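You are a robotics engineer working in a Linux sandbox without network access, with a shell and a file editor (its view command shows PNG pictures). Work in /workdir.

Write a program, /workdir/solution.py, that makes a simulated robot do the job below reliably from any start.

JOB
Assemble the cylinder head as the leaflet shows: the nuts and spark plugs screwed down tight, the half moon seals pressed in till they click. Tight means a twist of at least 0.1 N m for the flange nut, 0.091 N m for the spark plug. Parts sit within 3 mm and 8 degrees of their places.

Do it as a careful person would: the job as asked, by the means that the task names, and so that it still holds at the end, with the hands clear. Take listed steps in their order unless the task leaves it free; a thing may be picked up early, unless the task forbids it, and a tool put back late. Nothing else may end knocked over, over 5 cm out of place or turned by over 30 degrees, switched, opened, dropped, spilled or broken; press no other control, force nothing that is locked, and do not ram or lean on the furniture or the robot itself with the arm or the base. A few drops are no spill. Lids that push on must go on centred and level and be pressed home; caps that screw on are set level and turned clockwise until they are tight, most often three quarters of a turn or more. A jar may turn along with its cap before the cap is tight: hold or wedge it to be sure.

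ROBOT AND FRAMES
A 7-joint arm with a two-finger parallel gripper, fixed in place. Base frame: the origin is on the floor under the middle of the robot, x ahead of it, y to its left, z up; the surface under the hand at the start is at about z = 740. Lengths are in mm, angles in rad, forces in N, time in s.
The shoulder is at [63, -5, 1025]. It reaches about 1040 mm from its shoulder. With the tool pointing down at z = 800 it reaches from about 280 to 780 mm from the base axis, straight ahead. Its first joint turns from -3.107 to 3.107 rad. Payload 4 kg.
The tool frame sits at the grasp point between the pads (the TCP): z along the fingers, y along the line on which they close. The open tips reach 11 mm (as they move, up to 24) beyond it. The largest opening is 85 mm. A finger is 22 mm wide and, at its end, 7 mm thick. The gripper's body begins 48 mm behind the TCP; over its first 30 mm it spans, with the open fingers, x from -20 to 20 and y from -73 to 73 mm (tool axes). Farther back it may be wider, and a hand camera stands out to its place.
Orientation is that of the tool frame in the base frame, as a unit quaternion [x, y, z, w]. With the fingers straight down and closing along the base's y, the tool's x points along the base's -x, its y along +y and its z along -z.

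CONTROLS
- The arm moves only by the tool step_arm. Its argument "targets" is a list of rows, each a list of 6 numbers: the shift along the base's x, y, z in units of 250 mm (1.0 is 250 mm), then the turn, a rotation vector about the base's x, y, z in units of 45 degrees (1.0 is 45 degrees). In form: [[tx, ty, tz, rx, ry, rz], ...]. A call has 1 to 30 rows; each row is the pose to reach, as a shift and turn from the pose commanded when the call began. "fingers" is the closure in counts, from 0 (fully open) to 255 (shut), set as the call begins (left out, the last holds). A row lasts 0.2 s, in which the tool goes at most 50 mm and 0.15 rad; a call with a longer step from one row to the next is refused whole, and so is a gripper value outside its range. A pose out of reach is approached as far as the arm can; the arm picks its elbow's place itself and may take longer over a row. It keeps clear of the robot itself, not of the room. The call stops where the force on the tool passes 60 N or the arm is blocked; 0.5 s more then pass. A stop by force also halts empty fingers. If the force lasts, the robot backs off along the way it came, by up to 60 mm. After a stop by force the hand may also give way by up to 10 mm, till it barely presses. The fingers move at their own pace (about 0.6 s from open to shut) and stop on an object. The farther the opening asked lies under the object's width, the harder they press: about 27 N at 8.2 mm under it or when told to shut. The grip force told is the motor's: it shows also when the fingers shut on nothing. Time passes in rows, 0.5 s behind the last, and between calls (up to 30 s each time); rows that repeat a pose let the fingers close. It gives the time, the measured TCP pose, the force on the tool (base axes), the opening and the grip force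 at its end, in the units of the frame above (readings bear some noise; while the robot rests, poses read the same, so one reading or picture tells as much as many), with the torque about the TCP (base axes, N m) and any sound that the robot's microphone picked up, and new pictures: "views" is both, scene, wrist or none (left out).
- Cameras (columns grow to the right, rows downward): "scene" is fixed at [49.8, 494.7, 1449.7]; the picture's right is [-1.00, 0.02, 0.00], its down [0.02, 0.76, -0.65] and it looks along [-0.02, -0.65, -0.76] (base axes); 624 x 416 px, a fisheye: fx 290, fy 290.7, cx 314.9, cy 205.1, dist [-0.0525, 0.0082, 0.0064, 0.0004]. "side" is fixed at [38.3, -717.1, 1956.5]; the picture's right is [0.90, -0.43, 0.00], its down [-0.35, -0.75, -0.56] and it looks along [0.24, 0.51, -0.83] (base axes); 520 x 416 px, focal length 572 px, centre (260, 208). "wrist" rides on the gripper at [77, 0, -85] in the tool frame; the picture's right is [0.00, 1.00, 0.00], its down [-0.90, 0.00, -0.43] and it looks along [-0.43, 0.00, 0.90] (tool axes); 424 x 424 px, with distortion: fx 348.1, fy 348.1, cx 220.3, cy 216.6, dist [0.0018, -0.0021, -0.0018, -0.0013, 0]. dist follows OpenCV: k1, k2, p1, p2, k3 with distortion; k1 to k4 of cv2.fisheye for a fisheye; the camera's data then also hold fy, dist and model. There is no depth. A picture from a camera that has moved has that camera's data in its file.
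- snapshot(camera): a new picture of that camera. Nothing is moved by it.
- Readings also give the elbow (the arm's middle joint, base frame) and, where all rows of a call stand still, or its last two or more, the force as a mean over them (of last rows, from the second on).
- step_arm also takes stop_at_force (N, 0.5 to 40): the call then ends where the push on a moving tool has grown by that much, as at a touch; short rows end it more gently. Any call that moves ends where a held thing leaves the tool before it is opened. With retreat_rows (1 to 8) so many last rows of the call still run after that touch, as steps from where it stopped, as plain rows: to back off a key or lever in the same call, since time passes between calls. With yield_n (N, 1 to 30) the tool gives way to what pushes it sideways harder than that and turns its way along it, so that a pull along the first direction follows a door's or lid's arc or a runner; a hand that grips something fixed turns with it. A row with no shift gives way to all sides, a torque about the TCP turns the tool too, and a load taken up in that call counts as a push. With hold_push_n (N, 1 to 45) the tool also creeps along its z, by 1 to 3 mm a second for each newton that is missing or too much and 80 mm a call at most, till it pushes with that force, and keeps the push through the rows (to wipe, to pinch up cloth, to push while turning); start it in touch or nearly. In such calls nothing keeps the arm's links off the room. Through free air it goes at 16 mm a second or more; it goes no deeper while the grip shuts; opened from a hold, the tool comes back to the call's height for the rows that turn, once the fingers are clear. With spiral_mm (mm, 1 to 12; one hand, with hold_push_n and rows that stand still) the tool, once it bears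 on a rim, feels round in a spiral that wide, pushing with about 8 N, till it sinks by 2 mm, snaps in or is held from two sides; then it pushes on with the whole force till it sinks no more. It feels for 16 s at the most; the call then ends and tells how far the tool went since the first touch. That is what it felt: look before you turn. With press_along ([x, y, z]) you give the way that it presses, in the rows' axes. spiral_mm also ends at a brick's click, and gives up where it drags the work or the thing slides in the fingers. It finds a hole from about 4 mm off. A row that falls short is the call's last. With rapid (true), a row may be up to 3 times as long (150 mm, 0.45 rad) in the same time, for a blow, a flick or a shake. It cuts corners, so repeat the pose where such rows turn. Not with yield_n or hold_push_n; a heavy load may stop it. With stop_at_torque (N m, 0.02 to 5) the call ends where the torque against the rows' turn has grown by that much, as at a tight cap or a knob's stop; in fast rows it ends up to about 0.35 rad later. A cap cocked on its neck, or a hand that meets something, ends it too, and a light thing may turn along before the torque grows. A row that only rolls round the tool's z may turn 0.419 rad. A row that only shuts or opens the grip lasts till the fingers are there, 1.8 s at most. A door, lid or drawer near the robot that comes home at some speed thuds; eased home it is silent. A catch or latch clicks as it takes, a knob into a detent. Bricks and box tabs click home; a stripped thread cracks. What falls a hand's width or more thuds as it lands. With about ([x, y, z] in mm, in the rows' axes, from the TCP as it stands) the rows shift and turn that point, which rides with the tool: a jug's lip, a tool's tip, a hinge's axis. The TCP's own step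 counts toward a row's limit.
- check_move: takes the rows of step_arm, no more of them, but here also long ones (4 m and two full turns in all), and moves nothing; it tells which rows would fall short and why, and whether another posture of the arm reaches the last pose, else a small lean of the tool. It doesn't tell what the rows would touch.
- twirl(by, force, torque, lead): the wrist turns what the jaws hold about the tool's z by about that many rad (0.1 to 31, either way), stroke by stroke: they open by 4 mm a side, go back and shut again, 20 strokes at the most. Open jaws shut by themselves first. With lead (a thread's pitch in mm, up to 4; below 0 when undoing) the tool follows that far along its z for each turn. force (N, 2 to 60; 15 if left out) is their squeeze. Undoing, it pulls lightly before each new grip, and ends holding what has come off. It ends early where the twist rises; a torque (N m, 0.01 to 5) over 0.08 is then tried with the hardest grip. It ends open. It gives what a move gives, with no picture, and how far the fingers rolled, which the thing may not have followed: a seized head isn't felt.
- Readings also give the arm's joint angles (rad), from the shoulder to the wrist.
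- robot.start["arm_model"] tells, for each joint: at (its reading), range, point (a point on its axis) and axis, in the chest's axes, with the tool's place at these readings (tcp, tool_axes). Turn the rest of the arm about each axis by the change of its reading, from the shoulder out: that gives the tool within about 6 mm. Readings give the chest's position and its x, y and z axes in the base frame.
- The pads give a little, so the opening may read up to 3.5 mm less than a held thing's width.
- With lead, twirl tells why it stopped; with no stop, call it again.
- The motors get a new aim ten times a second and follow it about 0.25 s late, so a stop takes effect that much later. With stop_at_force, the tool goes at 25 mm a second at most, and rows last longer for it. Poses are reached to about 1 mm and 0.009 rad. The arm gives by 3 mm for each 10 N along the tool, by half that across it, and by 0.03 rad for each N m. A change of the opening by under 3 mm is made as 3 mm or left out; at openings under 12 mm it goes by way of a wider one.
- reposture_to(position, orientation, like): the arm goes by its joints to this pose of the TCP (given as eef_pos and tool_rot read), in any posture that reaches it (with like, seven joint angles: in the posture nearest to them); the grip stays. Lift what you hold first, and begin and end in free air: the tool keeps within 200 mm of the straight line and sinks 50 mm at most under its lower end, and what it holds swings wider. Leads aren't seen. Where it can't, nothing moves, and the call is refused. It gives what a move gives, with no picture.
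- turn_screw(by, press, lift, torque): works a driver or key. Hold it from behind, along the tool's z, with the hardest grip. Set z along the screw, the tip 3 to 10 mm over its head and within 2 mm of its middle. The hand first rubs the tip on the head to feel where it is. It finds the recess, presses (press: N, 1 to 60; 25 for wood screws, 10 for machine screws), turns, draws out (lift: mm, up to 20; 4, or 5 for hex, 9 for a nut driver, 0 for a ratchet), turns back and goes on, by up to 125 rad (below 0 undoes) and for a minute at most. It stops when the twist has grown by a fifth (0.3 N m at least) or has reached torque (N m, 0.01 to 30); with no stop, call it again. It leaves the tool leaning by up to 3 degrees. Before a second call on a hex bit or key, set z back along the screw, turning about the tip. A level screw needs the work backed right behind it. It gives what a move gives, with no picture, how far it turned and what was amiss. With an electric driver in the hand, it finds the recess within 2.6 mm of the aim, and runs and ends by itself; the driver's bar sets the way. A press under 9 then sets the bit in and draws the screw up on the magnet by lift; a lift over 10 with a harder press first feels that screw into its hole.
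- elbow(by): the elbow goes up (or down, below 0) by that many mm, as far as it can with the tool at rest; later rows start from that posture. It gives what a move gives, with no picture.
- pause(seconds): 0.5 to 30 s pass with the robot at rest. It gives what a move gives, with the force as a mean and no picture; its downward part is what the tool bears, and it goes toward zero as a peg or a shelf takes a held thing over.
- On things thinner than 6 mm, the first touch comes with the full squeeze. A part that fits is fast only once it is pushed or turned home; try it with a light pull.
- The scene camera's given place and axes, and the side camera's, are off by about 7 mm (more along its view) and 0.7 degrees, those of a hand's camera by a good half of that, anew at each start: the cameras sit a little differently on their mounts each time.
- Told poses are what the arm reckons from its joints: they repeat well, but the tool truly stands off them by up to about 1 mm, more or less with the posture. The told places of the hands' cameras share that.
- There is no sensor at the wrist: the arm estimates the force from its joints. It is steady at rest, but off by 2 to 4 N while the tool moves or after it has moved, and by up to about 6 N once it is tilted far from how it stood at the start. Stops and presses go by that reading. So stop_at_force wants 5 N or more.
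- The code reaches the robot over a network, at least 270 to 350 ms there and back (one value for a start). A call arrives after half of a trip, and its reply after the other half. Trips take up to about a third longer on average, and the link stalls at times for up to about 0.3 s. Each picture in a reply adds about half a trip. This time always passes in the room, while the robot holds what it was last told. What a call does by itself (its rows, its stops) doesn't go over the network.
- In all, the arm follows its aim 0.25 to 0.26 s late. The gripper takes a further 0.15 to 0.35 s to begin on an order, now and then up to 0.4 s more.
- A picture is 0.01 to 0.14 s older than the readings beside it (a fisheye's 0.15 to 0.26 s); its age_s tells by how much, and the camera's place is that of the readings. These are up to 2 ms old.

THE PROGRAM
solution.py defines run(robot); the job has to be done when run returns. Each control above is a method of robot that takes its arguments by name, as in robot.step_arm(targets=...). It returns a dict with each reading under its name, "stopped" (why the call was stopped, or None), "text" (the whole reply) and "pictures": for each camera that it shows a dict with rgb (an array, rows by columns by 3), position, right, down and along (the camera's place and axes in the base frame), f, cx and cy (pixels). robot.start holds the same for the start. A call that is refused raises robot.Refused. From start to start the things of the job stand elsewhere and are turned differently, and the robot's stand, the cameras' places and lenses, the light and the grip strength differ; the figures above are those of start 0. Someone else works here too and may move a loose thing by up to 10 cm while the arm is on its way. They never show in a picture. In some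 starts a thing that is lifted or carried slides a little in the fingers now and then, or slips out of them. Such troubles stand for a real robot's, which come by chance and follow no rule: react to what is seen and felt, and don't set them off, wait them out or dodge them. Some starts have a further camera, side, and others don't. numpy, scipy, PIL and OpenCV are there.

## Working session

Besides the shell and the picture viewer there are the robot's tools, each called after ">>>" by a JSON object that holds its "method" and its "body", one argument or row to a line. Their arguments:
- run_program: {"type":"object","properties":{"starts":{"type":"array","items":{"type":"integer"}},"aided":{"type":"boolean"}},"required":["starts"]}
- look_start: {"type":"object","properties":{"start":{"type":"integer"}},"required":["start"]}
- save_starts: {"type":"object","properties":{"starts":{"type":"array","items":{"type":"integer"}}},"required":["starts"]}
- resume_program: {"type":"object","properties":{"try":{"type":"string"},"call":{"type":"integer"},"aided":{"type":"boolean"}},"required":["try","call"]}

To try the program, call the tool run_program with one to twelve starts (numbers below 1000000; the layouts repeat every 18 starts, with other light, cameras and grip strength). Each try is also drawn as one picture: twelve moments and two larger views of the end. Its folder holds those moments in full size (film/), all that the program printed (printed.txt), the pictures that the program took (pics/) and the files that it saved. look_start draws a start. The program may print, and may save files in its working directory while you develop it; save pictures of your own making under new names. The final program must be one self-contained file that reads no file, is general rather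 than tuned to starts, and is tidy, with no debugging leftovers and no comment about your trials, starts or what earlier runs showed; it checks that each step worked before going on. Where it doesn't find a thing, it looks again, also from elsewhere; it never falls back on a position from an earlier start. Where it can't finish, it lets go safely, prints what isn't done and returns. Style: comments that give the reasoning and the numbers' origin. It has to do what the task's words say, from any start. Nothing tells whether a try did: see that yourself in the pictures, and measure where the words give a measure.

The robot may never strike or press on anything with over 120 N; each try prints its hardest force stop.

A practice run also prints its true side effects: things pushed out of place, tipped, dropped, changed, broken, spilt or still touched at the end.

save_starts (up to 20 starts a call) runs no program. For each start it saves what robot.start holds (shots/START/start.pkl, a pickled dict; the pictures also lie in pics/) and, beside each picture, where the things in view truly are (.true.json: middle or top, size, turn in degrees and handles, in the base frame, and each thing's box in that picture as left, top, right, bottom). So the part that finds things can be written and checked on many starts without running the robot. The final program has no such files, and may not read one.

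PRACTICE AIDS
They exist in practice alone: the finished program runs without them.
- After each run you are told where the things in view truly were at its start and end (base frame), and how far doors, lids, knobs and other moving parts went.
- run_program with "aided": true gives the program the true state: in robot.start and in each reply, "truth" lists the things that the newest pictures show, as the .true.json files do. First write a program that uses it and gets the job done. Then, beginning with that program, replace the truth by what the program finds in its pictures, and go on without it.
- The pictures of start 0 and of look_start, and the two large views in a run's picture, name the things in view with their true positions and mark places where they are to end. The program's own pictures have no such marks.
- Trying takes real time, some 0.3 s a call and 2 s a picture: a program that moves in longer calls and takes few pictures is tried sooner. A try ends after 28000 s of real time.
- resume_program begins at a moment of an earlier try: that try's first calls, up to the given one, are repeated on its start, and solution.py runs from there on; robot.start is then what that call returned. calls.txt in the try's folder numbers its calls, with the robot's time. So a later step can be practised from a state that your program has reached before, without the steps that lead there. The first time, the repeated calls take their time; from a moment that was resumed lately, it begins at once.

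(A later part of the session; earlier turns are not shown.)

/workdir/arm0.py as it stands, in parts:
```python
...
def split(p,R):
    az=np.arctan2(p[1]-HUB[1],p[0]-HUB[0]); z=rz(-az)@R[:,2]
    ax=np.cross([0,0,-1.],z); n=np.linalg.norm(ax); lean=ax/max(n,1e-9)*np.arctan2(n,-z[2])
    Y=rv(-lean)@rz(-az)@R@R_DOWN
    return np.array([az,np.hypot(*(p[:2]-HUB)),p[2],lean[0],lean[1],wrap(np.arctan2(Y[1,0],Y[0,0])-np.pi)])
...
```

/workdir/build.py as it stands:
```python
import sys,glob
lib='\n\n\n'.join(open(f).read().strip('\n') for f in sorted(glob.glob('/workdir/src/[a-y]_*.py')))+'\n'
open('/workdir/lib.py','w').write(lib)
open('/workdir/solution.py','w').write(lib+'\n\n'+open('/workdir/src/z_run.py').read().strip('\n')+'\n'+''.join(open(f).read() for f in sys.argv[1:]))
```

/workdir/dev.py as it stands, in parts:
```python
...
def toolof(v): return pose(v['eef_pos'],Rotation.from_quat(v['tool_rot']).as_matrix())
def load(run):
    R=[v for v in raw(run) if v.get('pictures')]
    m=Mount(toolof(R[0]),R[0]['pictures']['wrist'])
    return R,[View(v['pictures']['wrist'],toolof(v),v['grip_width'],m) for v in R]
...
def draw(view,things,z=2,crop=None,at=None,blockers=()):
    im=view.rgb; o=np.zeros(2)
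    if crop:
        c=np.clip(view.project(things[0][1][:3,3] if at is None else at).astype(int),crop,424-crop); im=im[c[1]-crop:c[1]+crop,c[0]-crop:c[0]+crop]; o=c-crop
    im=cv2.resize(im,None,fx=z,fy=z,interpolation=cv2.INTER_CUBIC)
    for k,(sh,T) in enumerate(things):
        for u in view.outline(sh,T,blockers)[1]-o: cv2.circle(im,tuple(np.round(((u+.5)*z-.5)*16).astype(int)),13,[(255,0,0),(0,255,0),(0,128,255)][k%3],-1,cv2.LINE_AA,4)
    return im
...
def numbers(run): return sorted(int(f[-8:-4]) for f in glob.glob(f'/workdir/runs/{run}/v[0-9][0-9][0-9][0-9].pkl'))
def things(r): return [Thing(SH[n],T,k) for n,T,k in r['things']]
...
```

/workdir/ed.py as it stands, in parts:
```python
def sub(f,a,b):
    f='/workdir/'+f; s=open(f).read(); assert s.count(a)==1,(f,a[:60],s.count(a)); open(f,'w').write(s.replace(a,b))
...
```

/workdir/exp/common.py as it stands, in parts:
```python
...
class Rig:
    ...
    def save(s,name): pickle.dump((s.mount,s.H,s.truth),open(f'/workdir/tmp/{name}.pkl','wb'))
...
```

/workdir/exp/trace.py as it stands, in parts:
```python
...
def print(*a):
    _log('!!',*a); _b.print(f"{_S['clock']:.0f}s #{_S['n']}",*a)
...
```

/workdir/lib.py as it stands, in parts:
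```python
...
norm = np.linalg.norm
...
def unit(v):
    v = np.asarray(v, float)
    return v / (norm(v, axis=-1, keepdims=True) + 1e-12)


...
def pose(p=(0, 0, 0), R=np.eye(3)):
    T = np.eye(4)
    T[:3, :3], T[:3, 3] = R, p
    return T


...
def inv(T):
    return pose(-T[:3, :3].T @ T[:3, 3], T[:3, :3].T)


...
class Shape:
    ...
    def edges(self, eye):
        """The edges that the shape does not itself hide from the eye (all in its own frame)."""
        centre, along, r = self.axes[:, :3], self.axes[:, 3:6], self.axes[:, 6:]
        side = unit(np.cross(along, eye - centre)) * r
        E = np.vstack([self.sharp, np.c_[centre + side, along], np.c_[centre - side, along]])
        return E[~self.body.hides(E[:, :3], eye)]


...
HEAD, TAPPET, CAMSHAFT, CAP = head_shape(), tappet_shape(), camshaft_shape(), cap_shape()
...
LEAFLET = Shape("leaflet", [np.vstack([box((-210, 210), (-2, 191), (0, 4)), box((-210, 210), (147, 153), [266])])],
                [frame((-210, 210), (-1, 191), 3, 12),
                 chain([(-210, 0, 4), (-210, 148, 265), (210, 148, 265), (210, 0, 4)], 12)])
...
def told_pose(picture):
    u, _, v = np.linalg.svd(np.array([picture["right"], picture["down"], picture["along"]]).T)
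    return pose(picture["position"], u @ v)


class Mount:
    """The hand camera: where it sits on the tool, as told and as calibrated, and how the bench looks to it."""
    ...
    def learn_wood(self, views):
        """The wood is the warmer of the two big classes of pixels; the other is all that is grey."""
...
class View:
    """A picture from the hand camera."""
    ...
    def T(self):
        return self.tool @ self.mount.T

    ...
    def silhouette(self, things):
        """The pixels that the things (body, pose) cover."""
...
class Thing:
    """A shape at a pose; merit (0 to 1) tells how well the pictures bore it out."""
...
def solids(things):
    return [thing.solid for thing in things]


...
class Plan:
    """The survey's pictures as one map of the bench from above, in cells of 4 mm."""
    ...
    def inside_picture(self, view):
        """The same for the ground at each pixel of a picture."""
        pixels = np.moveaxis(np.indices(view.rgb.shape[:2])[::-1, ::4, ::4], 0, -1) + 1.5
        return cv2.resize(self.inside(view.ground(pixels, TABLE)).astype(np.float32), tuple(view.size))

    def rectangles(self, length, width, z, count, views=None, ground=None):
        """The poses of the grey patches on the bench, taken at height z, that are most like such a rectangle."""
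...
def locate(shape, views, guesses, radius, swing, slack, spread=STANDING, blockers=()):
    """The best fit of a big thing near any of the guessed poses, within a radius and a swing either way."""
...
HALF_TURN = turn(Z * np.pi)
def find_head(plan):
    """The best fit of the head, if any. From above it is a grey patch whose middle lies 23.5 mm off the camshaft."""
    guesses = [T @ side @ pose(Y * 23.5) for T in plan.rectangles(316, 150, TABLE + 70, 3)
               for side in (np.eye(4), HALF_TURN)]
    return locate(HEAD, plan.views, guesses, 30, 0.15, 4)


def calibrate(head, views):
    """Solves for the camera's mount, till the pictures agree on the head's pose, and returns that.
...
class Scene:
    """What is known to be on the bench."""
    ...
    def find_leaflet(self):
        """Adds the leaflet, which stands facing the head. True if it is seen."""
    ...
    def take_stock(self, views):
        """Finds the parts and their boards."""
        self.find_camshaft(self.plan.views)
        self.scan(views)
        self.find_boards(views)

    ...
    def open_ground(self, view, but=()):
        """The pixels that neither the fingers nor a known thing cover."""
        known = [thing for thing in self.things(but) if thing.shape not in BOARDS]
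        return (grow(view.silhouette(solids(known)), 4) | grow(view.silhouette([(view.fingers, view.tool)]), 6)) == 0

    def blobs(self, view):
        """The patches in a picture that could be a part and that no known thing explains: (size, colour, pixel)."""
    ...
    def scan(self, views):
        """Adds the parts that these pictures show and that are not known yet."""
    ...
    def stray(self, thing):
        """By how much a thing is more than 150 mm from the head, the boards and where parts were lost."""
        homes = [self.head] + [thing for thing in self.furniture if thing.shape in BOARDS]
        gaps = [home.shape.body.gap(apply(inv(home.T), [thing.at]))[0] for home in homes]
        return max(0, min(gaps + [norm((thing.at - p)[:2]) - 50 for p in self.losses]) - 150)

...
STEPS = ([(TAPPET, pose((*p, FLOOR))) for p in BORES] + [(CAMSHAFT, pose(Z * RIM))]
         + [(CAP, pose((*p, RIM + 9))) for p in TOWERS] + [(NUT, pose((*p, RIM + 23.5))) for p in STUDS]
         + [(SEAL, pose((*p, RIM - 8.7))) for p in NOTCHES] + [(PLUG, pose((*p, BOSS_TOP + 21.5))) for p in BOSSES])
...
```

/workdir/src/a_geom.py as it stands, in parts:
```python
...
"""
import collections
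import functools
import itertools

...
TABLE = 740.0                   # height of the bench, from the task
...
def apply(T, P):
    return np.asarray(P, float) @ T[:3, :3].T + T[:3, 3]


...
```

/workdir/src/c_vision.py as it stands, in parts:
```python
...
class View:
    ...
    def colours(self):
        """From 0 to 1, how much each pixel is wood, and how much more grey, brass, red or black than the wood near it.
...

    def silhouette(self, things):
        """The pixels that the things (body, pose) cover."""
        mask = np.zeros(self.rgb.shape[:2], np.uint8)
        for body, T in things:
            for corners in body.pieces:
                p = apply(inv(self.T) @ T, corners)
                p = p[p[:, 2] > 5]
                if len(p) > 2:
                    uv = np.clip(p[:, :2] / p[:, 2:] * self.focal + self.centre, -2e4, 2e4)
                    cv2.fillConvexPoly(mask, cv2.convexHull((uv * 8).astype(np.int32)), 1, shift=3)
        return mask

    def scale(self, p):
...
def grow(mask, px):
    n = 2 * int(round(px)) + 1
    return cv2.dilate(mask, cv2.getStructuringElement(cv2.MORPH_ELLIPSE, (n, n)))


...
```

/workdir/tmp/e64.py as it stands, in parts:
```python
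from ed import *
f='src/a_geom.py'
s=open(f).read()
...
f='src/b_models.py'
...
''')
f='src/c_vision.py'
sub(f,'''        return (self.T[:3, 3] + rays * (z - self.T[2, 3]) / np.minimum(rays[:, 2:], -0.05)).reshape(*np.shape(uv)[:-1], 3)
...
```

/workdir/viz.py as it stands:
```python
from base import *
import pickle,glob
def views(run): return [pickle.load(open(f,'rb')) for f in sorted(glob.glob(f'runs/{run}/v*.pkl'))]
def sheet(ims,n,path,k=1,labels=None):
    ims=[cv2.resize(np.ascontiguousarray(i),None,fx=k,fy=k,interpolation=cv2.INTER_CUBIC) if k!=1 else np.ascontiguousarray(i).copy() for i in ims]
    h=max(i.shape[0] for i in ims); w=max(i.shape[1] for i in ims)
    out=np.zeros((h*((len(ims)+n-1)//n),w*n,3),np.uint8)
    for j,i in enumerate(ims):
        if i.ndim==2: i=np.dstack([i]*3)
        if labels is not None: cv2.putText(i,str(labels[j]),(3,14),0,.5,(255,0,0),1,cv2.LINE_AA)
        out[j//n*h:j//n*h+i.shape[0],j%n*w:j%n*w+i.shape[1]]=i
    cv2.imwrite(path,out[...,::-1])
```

```bash
cd /workdir && cat dev.py; cat > exp/replay.py <<'E'
# views from the saved pictures of an unaided run
import sys,json,glob; sys.path.insert(0,'exp')
from dev import *
from PIL import Image
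def pic(run,n):
    d=json.load(open(f'runs/{run}/pics/{n:03d}_wrist.json')); d['rgb']=np.array(Image.open(f'runs/{run}/pics/{n:03d}_wrist.png').convert('RGB')); return d
def nums(run): return [int(f.split('/')[-1][:3]) for f in sorted(glob.glob(f'runs/{run}/pics/*_wrist.png'))]
def mountof(run):
    p=pic(run,0); m=Mount(np.eye(4),p)
    m.told=m.T=pose([77,0,-85],np.array([[0,1,0],unit([-0.9025,0,-0.4307]),unit([-0.4307,0,0.9025])]).T); return m
def view(run,n,m,w=85):
    p=pic(run,n); return View(p,told_pose(p)@inv(m.told),w,m)
E
cat > exp/t60.py <<'E'
import sys; sys.path.insert(0,'exp')
from replay import *
np.set_printoptions(precision=1,suppress=True,linewidth=200)
run='046_start1008'; m=mountof(run); N=nums(run)[1:]
V=[view(run,n,m) for n in N[:15]]
m.learn_wood(V[:6]); fit=find_head(Plan(V[:6])); print(fit.match)
head=calibrate(fit.T,V[11:15]); sc=Scene(Plan(V[:11]),Thing(HEAD,head)); print(sc.find_leaflet()); sc.take_stock(V)
def show(t): return f"{t.shape.name} {t.at} {np.degrees(Rotation.from_matrix(t.T[:3,:3]).as_euler('xyz'))} {t.merit:.2f}"
for t in sc.things(): print(show(t))
sc.fitted=STEPS[:5]
sc.loose=[t for t in sc.loose if not (t.shape in(TAPPET,CAMSHAFT) and not sc.stray(t)) and norm(t.at-[532,-311,757])>10]
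for a,b in((133,134),(142,143),(144,145),(159,160),(163,164)):
    print(a,b,[show(t) for t in sc.scan([view(run,a,m),view(run,b,m)])])
Image.fromarray(np.hstack([draw(view(run,n,m),[(t.shape,t.T) for t in sc.things()],z=2) for n in(142,143)])).save('tmp/a.png')
E
./py exp/t60.py
```

```text
import pickle,glob,time
from lib import *
from viz import sheet,views as raw
np.set_printoptions(precision=2,suppress=True,linewidth=200)
def runname(s): return f'006_start{s}' if s<9 else f'007_start{s}'
def toolof(v): return pose(v['eef_pos'],Rotation.from_quat(v['tool_rot']).as_matrix())
def load(run):
    R=[v for v in raw(run) if v.get('pictures')]
    m=Mount(toolof(R[0]),R[0]['pictures']['wrist'])
    return R,[View(v['pictures']['wrist'],toolof(v),v['grip_width'],m) for v in R]
def truths(s):
    out={}
    for f in glob.glob(f'/workdir/shots/{s}/pics/*.true.json'):
        import json; j=json.load(open(f))
        for t in (j if isinstance(j,list) else j['things']): out[(t['name'],tuple(t['centre']))]=t
    return list(out.values())
def headpose(t): return pose([*t['centre'][:2],740],rot(Z*rad(t['yaw'])))@pose([0,23.5,0])
def draw(view,things,z=2,crop=None,at=None,blockers=()):
    im=view.rgb; o=np.zeros(2)
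    if crop:
        c=np.clip(view.project(things[0][1][:3,3] if at is None else at).astype(int),crop,424-crop); im=im[c[1]-crop:c[1]+crop,c[0]-crop:c[0]+crop]; o=c-crop
    im=cv2.resize(im,None,fx=z,fy=z,interpolation=cv2.INTER_CUBIC)
    for k,(sh,T) in enumerate(things):
        for u in view.outline(sh,T,blockers)[1]-o: cv2.circle(im,tuple(np.round(((u+.5)*z-.5)*16).astype(int)),13,[(255,0,0),(0,255,0),(0,128,255)][k%3],-1,cv2.LINE_AA,4)
    return im
def show(T): return np.r_[T[:3,3],np.degrees(Rotation.from_matrix(T[:3,:3]).as_euler('xyz'))]
NAMES={'bucket tappet':TAPPET,'cam bearing cap':CAP,'camshaft':CAMSHAFT,'flange nut':NUT,'half moon seal':SEAL,'spark plug':PLUG}
def survey(s):
    m,H,tr=pickle.load(open('tmp/cal.pkl','rb'))[s]; R,V=load(runname(s)); V[0].mount.T=m
    return V,H,tr
SH={s.name:s for s in (HEAD,LEAFLET,PLUG_BOARD,CAM_BOARD,*NAMES.values())}
def rec(run,n,m=None):
    """a traced picture: (reply, view)"""
    r=pickle.load(open(f'/workdir/runs/{run}/v{n:04d}.pkl','rb'))
    if m is None:
        m=Mount(toolof(r),r['pictures']['wrist']); m.T=r['mount']; m.wood=r['wood']
        if np.ndim(m.wood)==0: m.learn_wood([View(q['pictures']['wrist'],toolof(q),85,m) for q in [pickle.load(open(f'/workdir/runs/{run}/v{k:04d}.pkl','rb')) for k in numbers(run)[:6]]])
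    return r,View(r['pictures']['wrist'],toolof(r),r['grip_width'],m)
def numbers(run): return sorted(int(f[-8:-4]) for f in glob.glob(f'/workdir/runs/{run}/v[0-9][0-9][0-9][0-9].pkl'))
def things(r): return [Thing(SH[n],T,k) for n,T,k in r['things']]
def trueof(r,shape,p):
    L=[t for t in r.get('truth',[]) if NAMES.get(t['name']) is shape]
    return min(L,key=lambda t:norm(t['centre']-p)) if L else None
def replay(run,n):
    """the scene as the program knew it at picture n: (reply, view, scene, planner)"""
    r,v=rec(run,n); th=things(r)
    p=Plan.__new__(Plan); p.views=[]; p.cells=np.moveaxis(np.indices(p.SIZE),0,-1)*p.CELL+p.CORNER
    p.edges,p.__dict__['bare']=pickle.load(open(f'/workdir/runs/{run}/plan.pkl','rb'))
    sc=Scene(p,th[0]); k=1
    if 'fitted' in r: sc.fitted=[(SH[n],T) for n,T in r['fitted']]; k+=len(sc.fitted); sc.losses=r['losses']
    while 'fitted' not in r and k<len(th) and k<=len(STEPS) and th[k].shape is STEPS[k-1][0] and norm(apply(th[0].T,STEPS[k-1][1][:3,3])-th[k].at)<4: sc.fitted.append(STEPS[k-1]); k+=1
    sc.furniture=[t for t in th[k:] if t.shape in (LEAFLET,*BOARDS)]; sc.loose=[t for t in th[k:] if t not in sc.furniture]
    return r,v,sc,Planner(sc,v.mount)
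0.7712727648743567
True
cylinder head [365.9  32.  740. ] [-0.  -0.  96.4] 1.00
leaflet [637.5 -34.7 740. ] [  0.   -0.  -87.8] 0.71
camshaft's board [ 450.3 -234.8  739.8] [ 0.  -0.  -0.1] 0.77
plugs' board [442.4 324.8 739.8] [ -0.  -0. -95.] 0.90
camshaft [ 450.2 -234.2  780.2] [-0.   0.  -0.1] 0.74
tappet [369.7 662.4 767.7] [5.3 0.8 0.3] 0.42
bearing cap [ 532.2 -310.6  756.4] [-0.2  0.1 68. ] 0.66
bearing cap [ 283.6 -328.9  748.1] [   0.3   -1.3 -179.9] 0.68
tappet [451.4 296.8 760.4] [-0.2 -0.1  0.4] 0.58
tappet [404.9 293.  759.8] [-0.6  0.1  4.3] 0.64
half moon seal [524.6 219.4 747.5] [152.1  87.7  54.4] 0.75
tappet [ 643.  -158.1  752.5] [-86.3  -0.2  92.8] 0.34
spark plug [627.6 678.2 748.1] [  87.3    0.8 -177.6] 0.44
tappet [475.3 357.2 759.6] [-0.1 -0.9 11.1] 0.63
tappet [406.4 337.1 760.2] [-0.  -0.3 -2.6] 0.67
half moon seal [581.7 113.4 748. ] [  0.6   1.5 128.8] 0.64
flange nut [540.8 -83.2 746.2] [ 0.8  0.7 56.4] 0.73
flange nut [ 577.4 -357.6  754.2] [ 0.  -0.4 33.8] 0.71
spark plug [330.  299.5 782.5] [ 0.4 -0.1 53.5] 0.60
flange nut [ 432.6 -666.6  756.6] [107.2  -3.2 131. ] 0.29
flange nut [ 456.2 -330.4  753.8] [ 0.2  0.  34.7] 0.65
spark plug [335.7 369.3 782.7] [ 0.1 -0.8 51.3] 0.58
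flange nut [ 374.8 -425.5  743.8] [177.5 -13.9   3.1] 0.55
133 134 ['bearing cap [ 532.3 -310.   756.8] [-0.3 -0.8 67.7] 0.81']
142 143 ['bearing cap [ 504.6 -232.9  763.4] [ 12.1  -7.3 -95.1] 0.28']
144 145 []
159 160 ['bearing cap [ 641.8 -170.2  750.5] [159.5  89.8 -18.3] 0.42']
163 164 []
```

View /workdir/tmp/a.png

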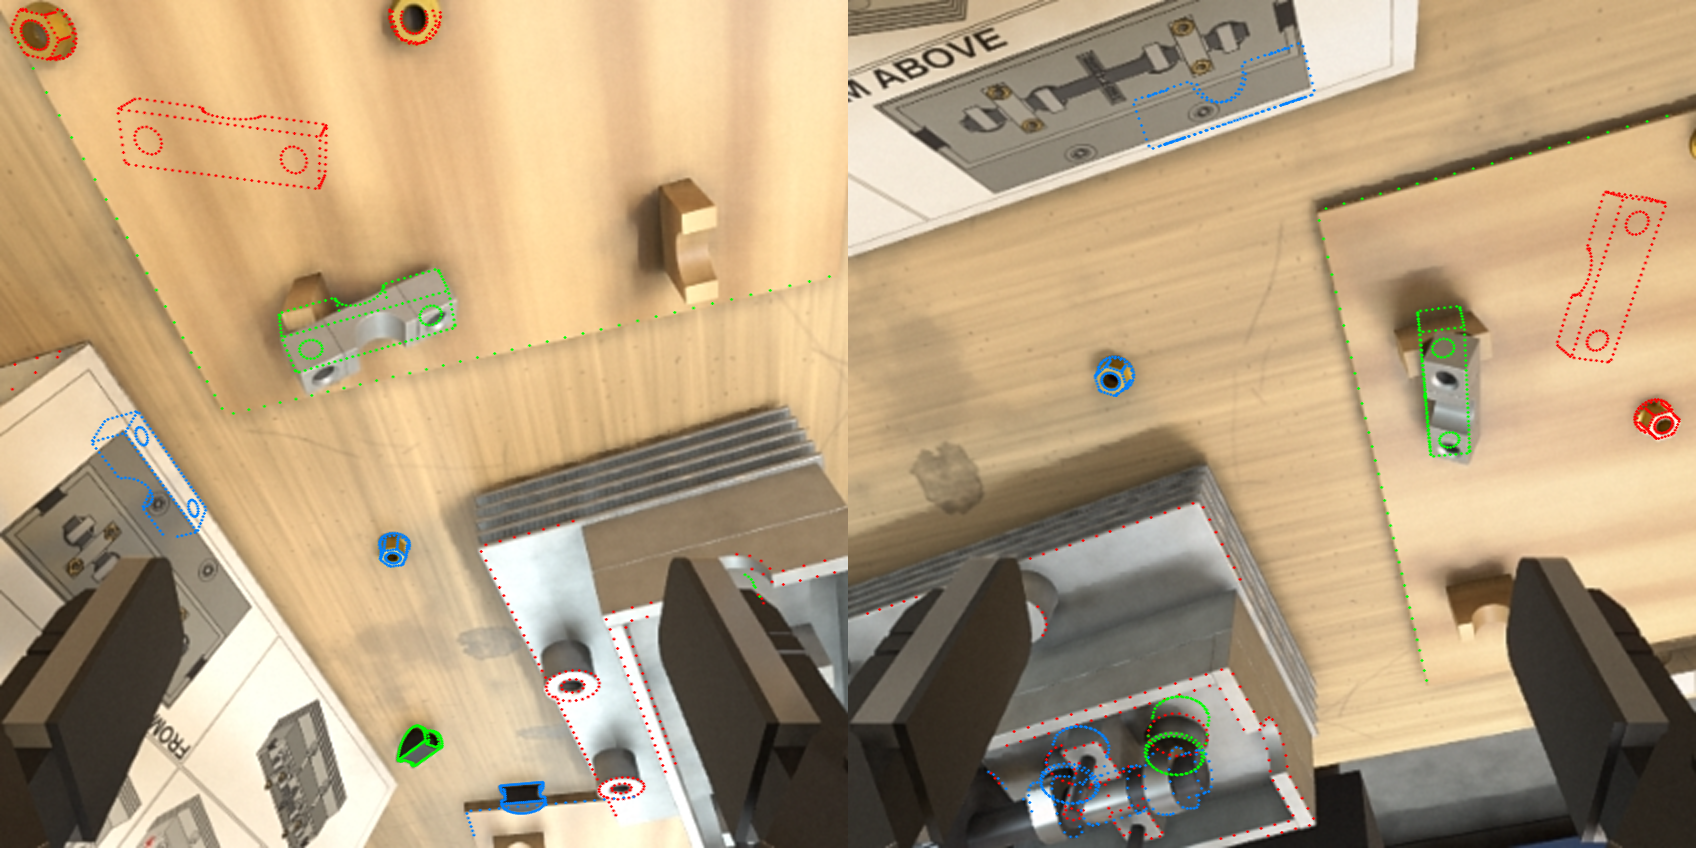

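```bash
cd /workdir && cat > exp/t61.py <<'E'
import sys; sys.path.insert(0,'exp')
from replay import *
run='046_start1008'; m=mountof(run); N=nums(run)[1:]
V=[view(run,n,m) for n in N[:15]]
m.learn_wood(V[:6]); fit=find_head(Plan(V[:6]))
head=calibrate(fit.T,V[11:15]); sc=Scene(Plan(V[:11]),Thing(HEAD,head)); sc.find_leaflet()
ims=[]
for v in V[6:15]+[view(run,n,m) for n in(143,159,160)]:
    im=v.rgb.copy(); k=v.silhouette(solids(sc.furniture))>0; im[k]=im[k]*[.5,1,.5]
    for a,c,uv in sc.blobs(v): cv2.circle(im,tuple(int(x) for x in uv),5,(255,0,0),2)
    ims.append(im)
Image.fromarray(np.vstack([np.hstack(ims[i:i+4]) for i in(0,4,8)])).save('tmp/a.png')
E
./py exp/t61.py
```

```text
(no output)
```

View /workdir/tmp/a.png

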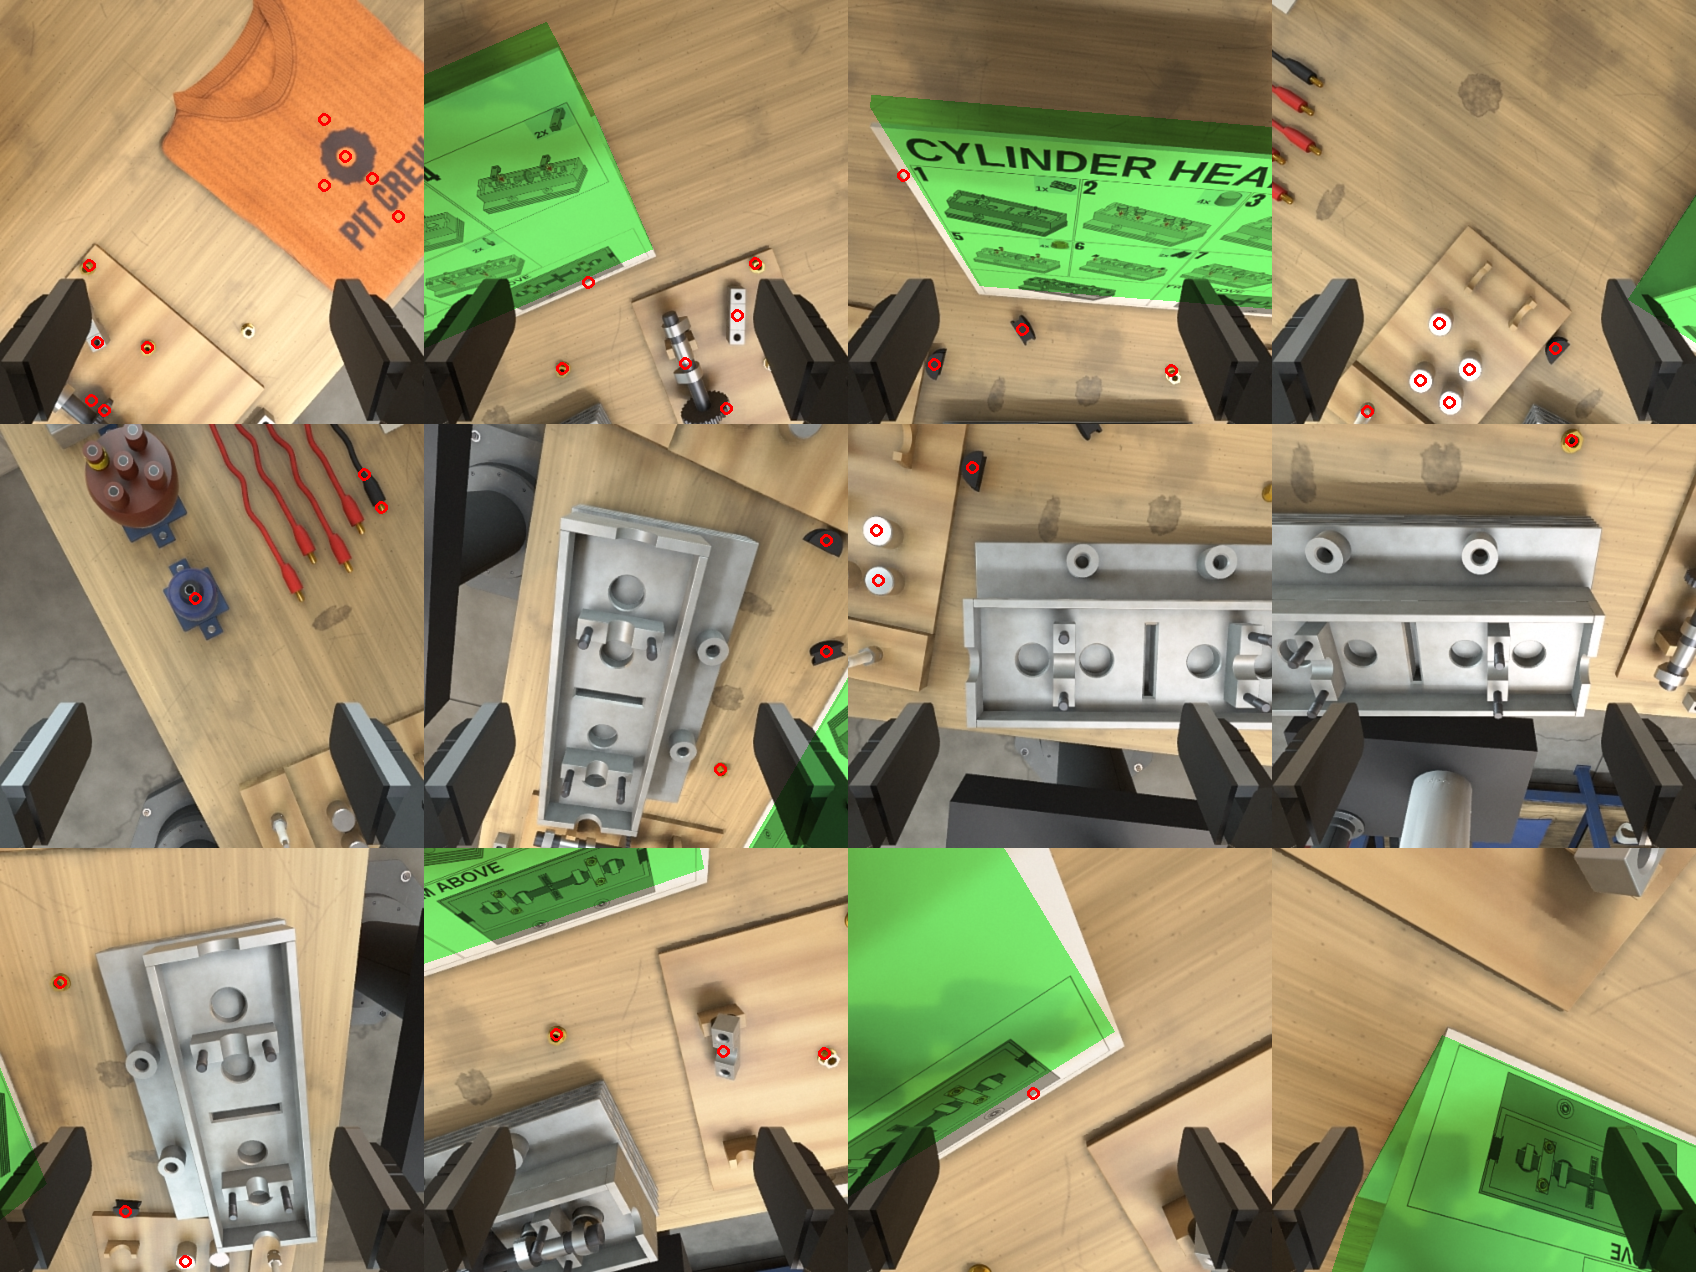

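```bash
cd /workdir && cp -r src src_bak_1000 && cat > tmp/e1.py <<'E'
from ed import *
sub('src/c_vision.py','''                p = apply(inv(self.T) @ T, corners)
                p = p[p[:, 2] > 5]
                if len(p) > 2:
                    uv = np.clip(p[:, :2] / p[:, 2:] * self.focal + self.centre, -2e4, 2e4)
''','''                p = apply(inv(self.T) @ T, corners)
                front, back = p[p[:, 2] > 15], p[p[:, 2] <= 15, None]       # it is cut off 15 mm before the lens
                cuts = back + (front - back) * (15 - back[..., 2:]) / (front - back)[..., 2:]
                p = np.vstack([front, *cuts])
                if len(front):
                    uv = p[:, :2] / p[:, 2:] * self.focal + self.centre
''')
sub('src/c_vision.py','''    def silhouette(self, things):''','''    def without_print(self):
        """The same view with its brightness taken out, so that black print on white paper has no edges."""
        view = copy.copy(self)
        view.image = 2 * (self.image - self.image.mean(2, keepdims=True))
        vars(view).pop("edge_maps", None)
        return view

    def silhouette(self, things):''')
sub('src/a_geom.py','import collections\n','import collections\nimport copy\n')
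E
./py tmp/e1.py && ./py build.py exp/trace.py && cat > exp/t62.py <<'E'
import sys,os; sys.path.insert(0,'exp')
from dev import *
def survey_views(run):
    V=[];m=None;last=None
    for n in numbers(run):
        r=pickle.load(open(f'runs/{run}/v{n:04d}.pkl','rb'))
        if r['things']: last=r; break
        if r['tag'].startswith('look_from_above<sweep'): V.append(r)
    m=Mount(toolof(last),last['pictures']['wrist']); m.T=last['mount']; m.wood=last['wood']
    return [View(r['pictures']['wrist'],toolof(r),r['grip_width'],m) for r in V],things(last)
def halo(V,T,sc):
    a=b=0
    for v in V:
        k=v.silhouette([(LEAFLET.body,T)]); h=(grow(k,8)>grow(k,2))&sc.open_ground(v)&(sc.plan.inside_picture(v)>9)
        a+=v.colours['grey'][h].sum(); b+=h.sum()
    return a/max(b,1)
if __name__=='__main__':
  for run in sys.argv[1:]:
    run=os.path.basename(run)
    V,th=survey_views(run); sc=Scene(Plan(V),th[0]); old=[t for t in th if t.shape is LEAFLET]
    guesses = [T if (T[:3, 3] - sc.head.at) @ T[:3, 1] > 0 else T @ HALF_TURN for T in sc.plan.rectangles(420, 190, TABLE + 3, 3, ground=sc.open_ground)]
    W=[v.without_print() for v in V]
    fits = [locate(LEAFLET, W, [T @ pose(Y * -95)], 70, 0.2, 4, blockers=solids(sc.things())) for T in guesses]
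    fits=sorted([f for f in fits if f],key=lambda f:-f.match*min(1,f.seen/40)); f=fits[0]
    print(run,f'old m{old[0].merit:.2f} halo {halo(V,old[0].T,sc):.2f}' if old else 'none',f'new m{f.match:.2f} seen {f.seen} halo {halo(V,f.T,sc):.2f}',show(inv(old[0].T)@f.T)[[0,1,5]].round(1) if old else '',[round(g.match*min(1,g.seen/40),2) for g in fits[1:] if norm(g.T[:3,3]-f.T[:3,3])>5],flush=True)
E
(./py exp/t62.py runs/047* runs/045* runs/044* > tmp/o1.txt 2>&1 & ./py exp/t62.py runs/041* runs/040* runs/039* > tmp/o2.txt 2>&1; wait); cat tmp/o1.txt tmp/o2.txt
```

```text
047_start1008 old m0.80 halo 0.19 new m0.62 seen 41 halo 0.21 [0.4 0.1 0.1] [np.float64(0.46), np.float64(0.03)]
047_start206 old m0.87 halo 0.00 new m0.49 seen 60 halo 0.00 [ 0.3  0.6 -0.2] []
047_start207 old m0.90 halo 0.00 new m0.53 seen 71 halo 0.01 [-1.1  2.4 -0.3] [np.float64(0.1)]
047_start208 old m0.81 halo 0.00 new m0.39 seen 51 halo 0.00 [-0.1  2.6  0.1] [np.float64(0.27)]
047_start209 old m0.82 halo 0.00 new m0.43 seen 59 halo 0.00 [ 0.3 -0.4 -0.2] [np.float64(0.22)]
047_start210 old m0.84 halo 0.00 new m0.61 seen 61 halo 0.00 [ 0.2 -0.4 -0.1] []
045_start200 old m0.85 halo 0.00 new m0.65 seen 44 halo 0.00 [-0.1 -0.1  0. ] [np.float64(0.1)]
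045_start201 old m0.87 halo 0.00 new m0.47 seen 71 halo 0.00 [-0.1 -2.2  0.1] [np.float64(0.26)]
045_start202 old m0.79 halo 0.00 new m0.67 seen 59 halo 0.00 [ 0.2 -0.9 -0. ] [np.float64(0.62)]
045_start203 old m0.90 halo 0.00 new m0.57 seen 132 halo 0.00 [-0.7  0.2  0. ] []
045_start204 old m0.81 halo 0.00 new m0.58 seen 37 halo 0.00 [-0.4 -1.5  0.1] []
045_start205 old m0.64 halo 0.00 new m0.51 seen 91 halo 0.00 [-0.7  1.2  0.1] [np.float64(0.27), np.float64(0.09)]
044_start54 old m0.71 halo 0.00 new m0.36 seen 60 halo 0.13 [-0.1  3.9  0. ] [np.float64(0.23), np.float64(0.09)]
044_start55 old m0.77 halo 0.00 new m0.34 seen 49 halo 0.07 [2.  4.3 0.6] [np.float64(0.22)]
044_start57 old m0.79 halo 0.00 new m0.46 seen 72 halo 0.00 [-0.3  1.3 -0.4] [np.float64(0.27)]
044_start68 old m0.87 halo 0.00 new m0.45 seen 58 halo 0.00 [-1.3  1.9 -0.3] [np.float64(0.28)]
044_start70 old m0.75 halo 0.00 new m0.55 seen 37 halo 0.00 [-1.3 -2.  -0.1] [np.float64(0.22)]
041_start62 old m0.85 halo 0.00 new m0.57 seen 57 halo 0.00 [-0.8 -0.1  0.1] []
041_start63 old m0.89 halo 0.00 new m0.72 seen 72 halo 0.00 [ 0.  -0.1 -0.1] [np.float64(0.18)]
041_start66 old m0.87 halo 0.00 new m0.54 seen 62 halo 0.00 [ 0.3  0.4 -0.3] [np.float64(0.31)]
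041_start69 old m0.76 halo 0.00 new m0.65 seen 46 halo 0.00 [ 0.  -0.7 -0. ] [np.float64(0.0)]
041_start72 old m0.90 halo 0.00 new m0.55 seen 52 halo 0.00 [-0.4  3.5  0.1] [np.float64(0.14)]
041_start79 old m0.81 halo 0.00 new m0.51 seen 92 halo 0.00 [-1.1 -0.4 -0. ] [np.float64(0.28), np.float64(0.1)]
040_start45 old m0.87 halo 0.00 new m0.56 seen 38 halo 0.00 [ 0.5 -0.4 -0.1] []
040_start46 old m0.78 halo 0.01 new m0.48 seen 36 halo 0.00 [-1.  -2.4 -0.3] [np.float64(0.27)]
040_start47 old m0.88 halo 0.00 new m0.58 seen 58 halo 0.00 [ 0.6 -0.7 -0.2] [np.float64(0.26)]
040_start48 old m0.86 halo 0.00 new m0.51 seen 63 halo 0.00 [-0.3 -1.3 -0. ] []
040_start60 old m0.89 halo 0.00 new m0.56 seen 56 halo 0.00 [0.1 0.2 0. ] [np.float64(0.33)]
040_start61 old m0.80 halo 0.00 new m0.42 seen 94 halo 0.00 [-0.5  0.4 -0.1] [np.float64(0.29), np.float64(0.25)]
039_start39 old m0.80 halo 0.00 new m0.43 seen 72 halo 0.00 [-0.9 -0.3  0.1] []
039_start40 old m0.83 halo 0.00 new m0.54 seen 61 halo 0.00 [ 0.8 -0.8 -0.1] []
039_start41 old m0.81 halo 0.00 new m0.49 seen 139 halo 0.00 [ 0.5  0.3 -0.1] []
039_start42 old m0.77 halo 0.00 new m0.54 seen 77 halo 0.00 [ 0.5 -0.2 -0. ] [np.float64(0.41)]
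039_start43 old m0.83 halo 0.00 new m0.37 seen 91 halo 0.00 [0.  1.8 0.2] [np.float64(0.26), np.float64(0.17)]
039_start44 old m0.89 halo 0.00 new m0.63 seen 60 halo 0.00 [ 0.3 -0.3 -0.2] [np.float64(0.41)]
```

```bash
cd /workdir && cat > exp/t63.py <<'E'
import sys; sys.path.insert(0,'exp')
from t62 import *
from PIL import Image
rows=[]
for run in sys.argv[1:]:
    V,th=survey_views(run); L=[t for t in th if t.shape is LEAFLET][0]; print(show(L.T))
    V=sorted(V,key=lambda v:-v.silhouette([L.solid]).sum())[:3]
    rows.append(np.hstack([cv2.resize(draw(v,[(LEAFLET,L.T)],z=3),None,fx=.5,fy=.5,interpolation=cv2.INTER_AREA) for v in V]))
Image.fromarray(np.vstack(rows)).save('tmp/a.png')
E
./py exp/t63.py 047_start1008 044_start54
```

```text
[632.85 -35.68 740.     0.    -0.01 -87.74]
[628.07 -35.51 740.     0.    -0.   -87.82]/workdir/exp/t63.py:7: RuntimeWarning: overflow encountered in scalar negative
  V=sorted(V,key=lambda v:-v.silhouette([L.solid]).sum())[:3]
```

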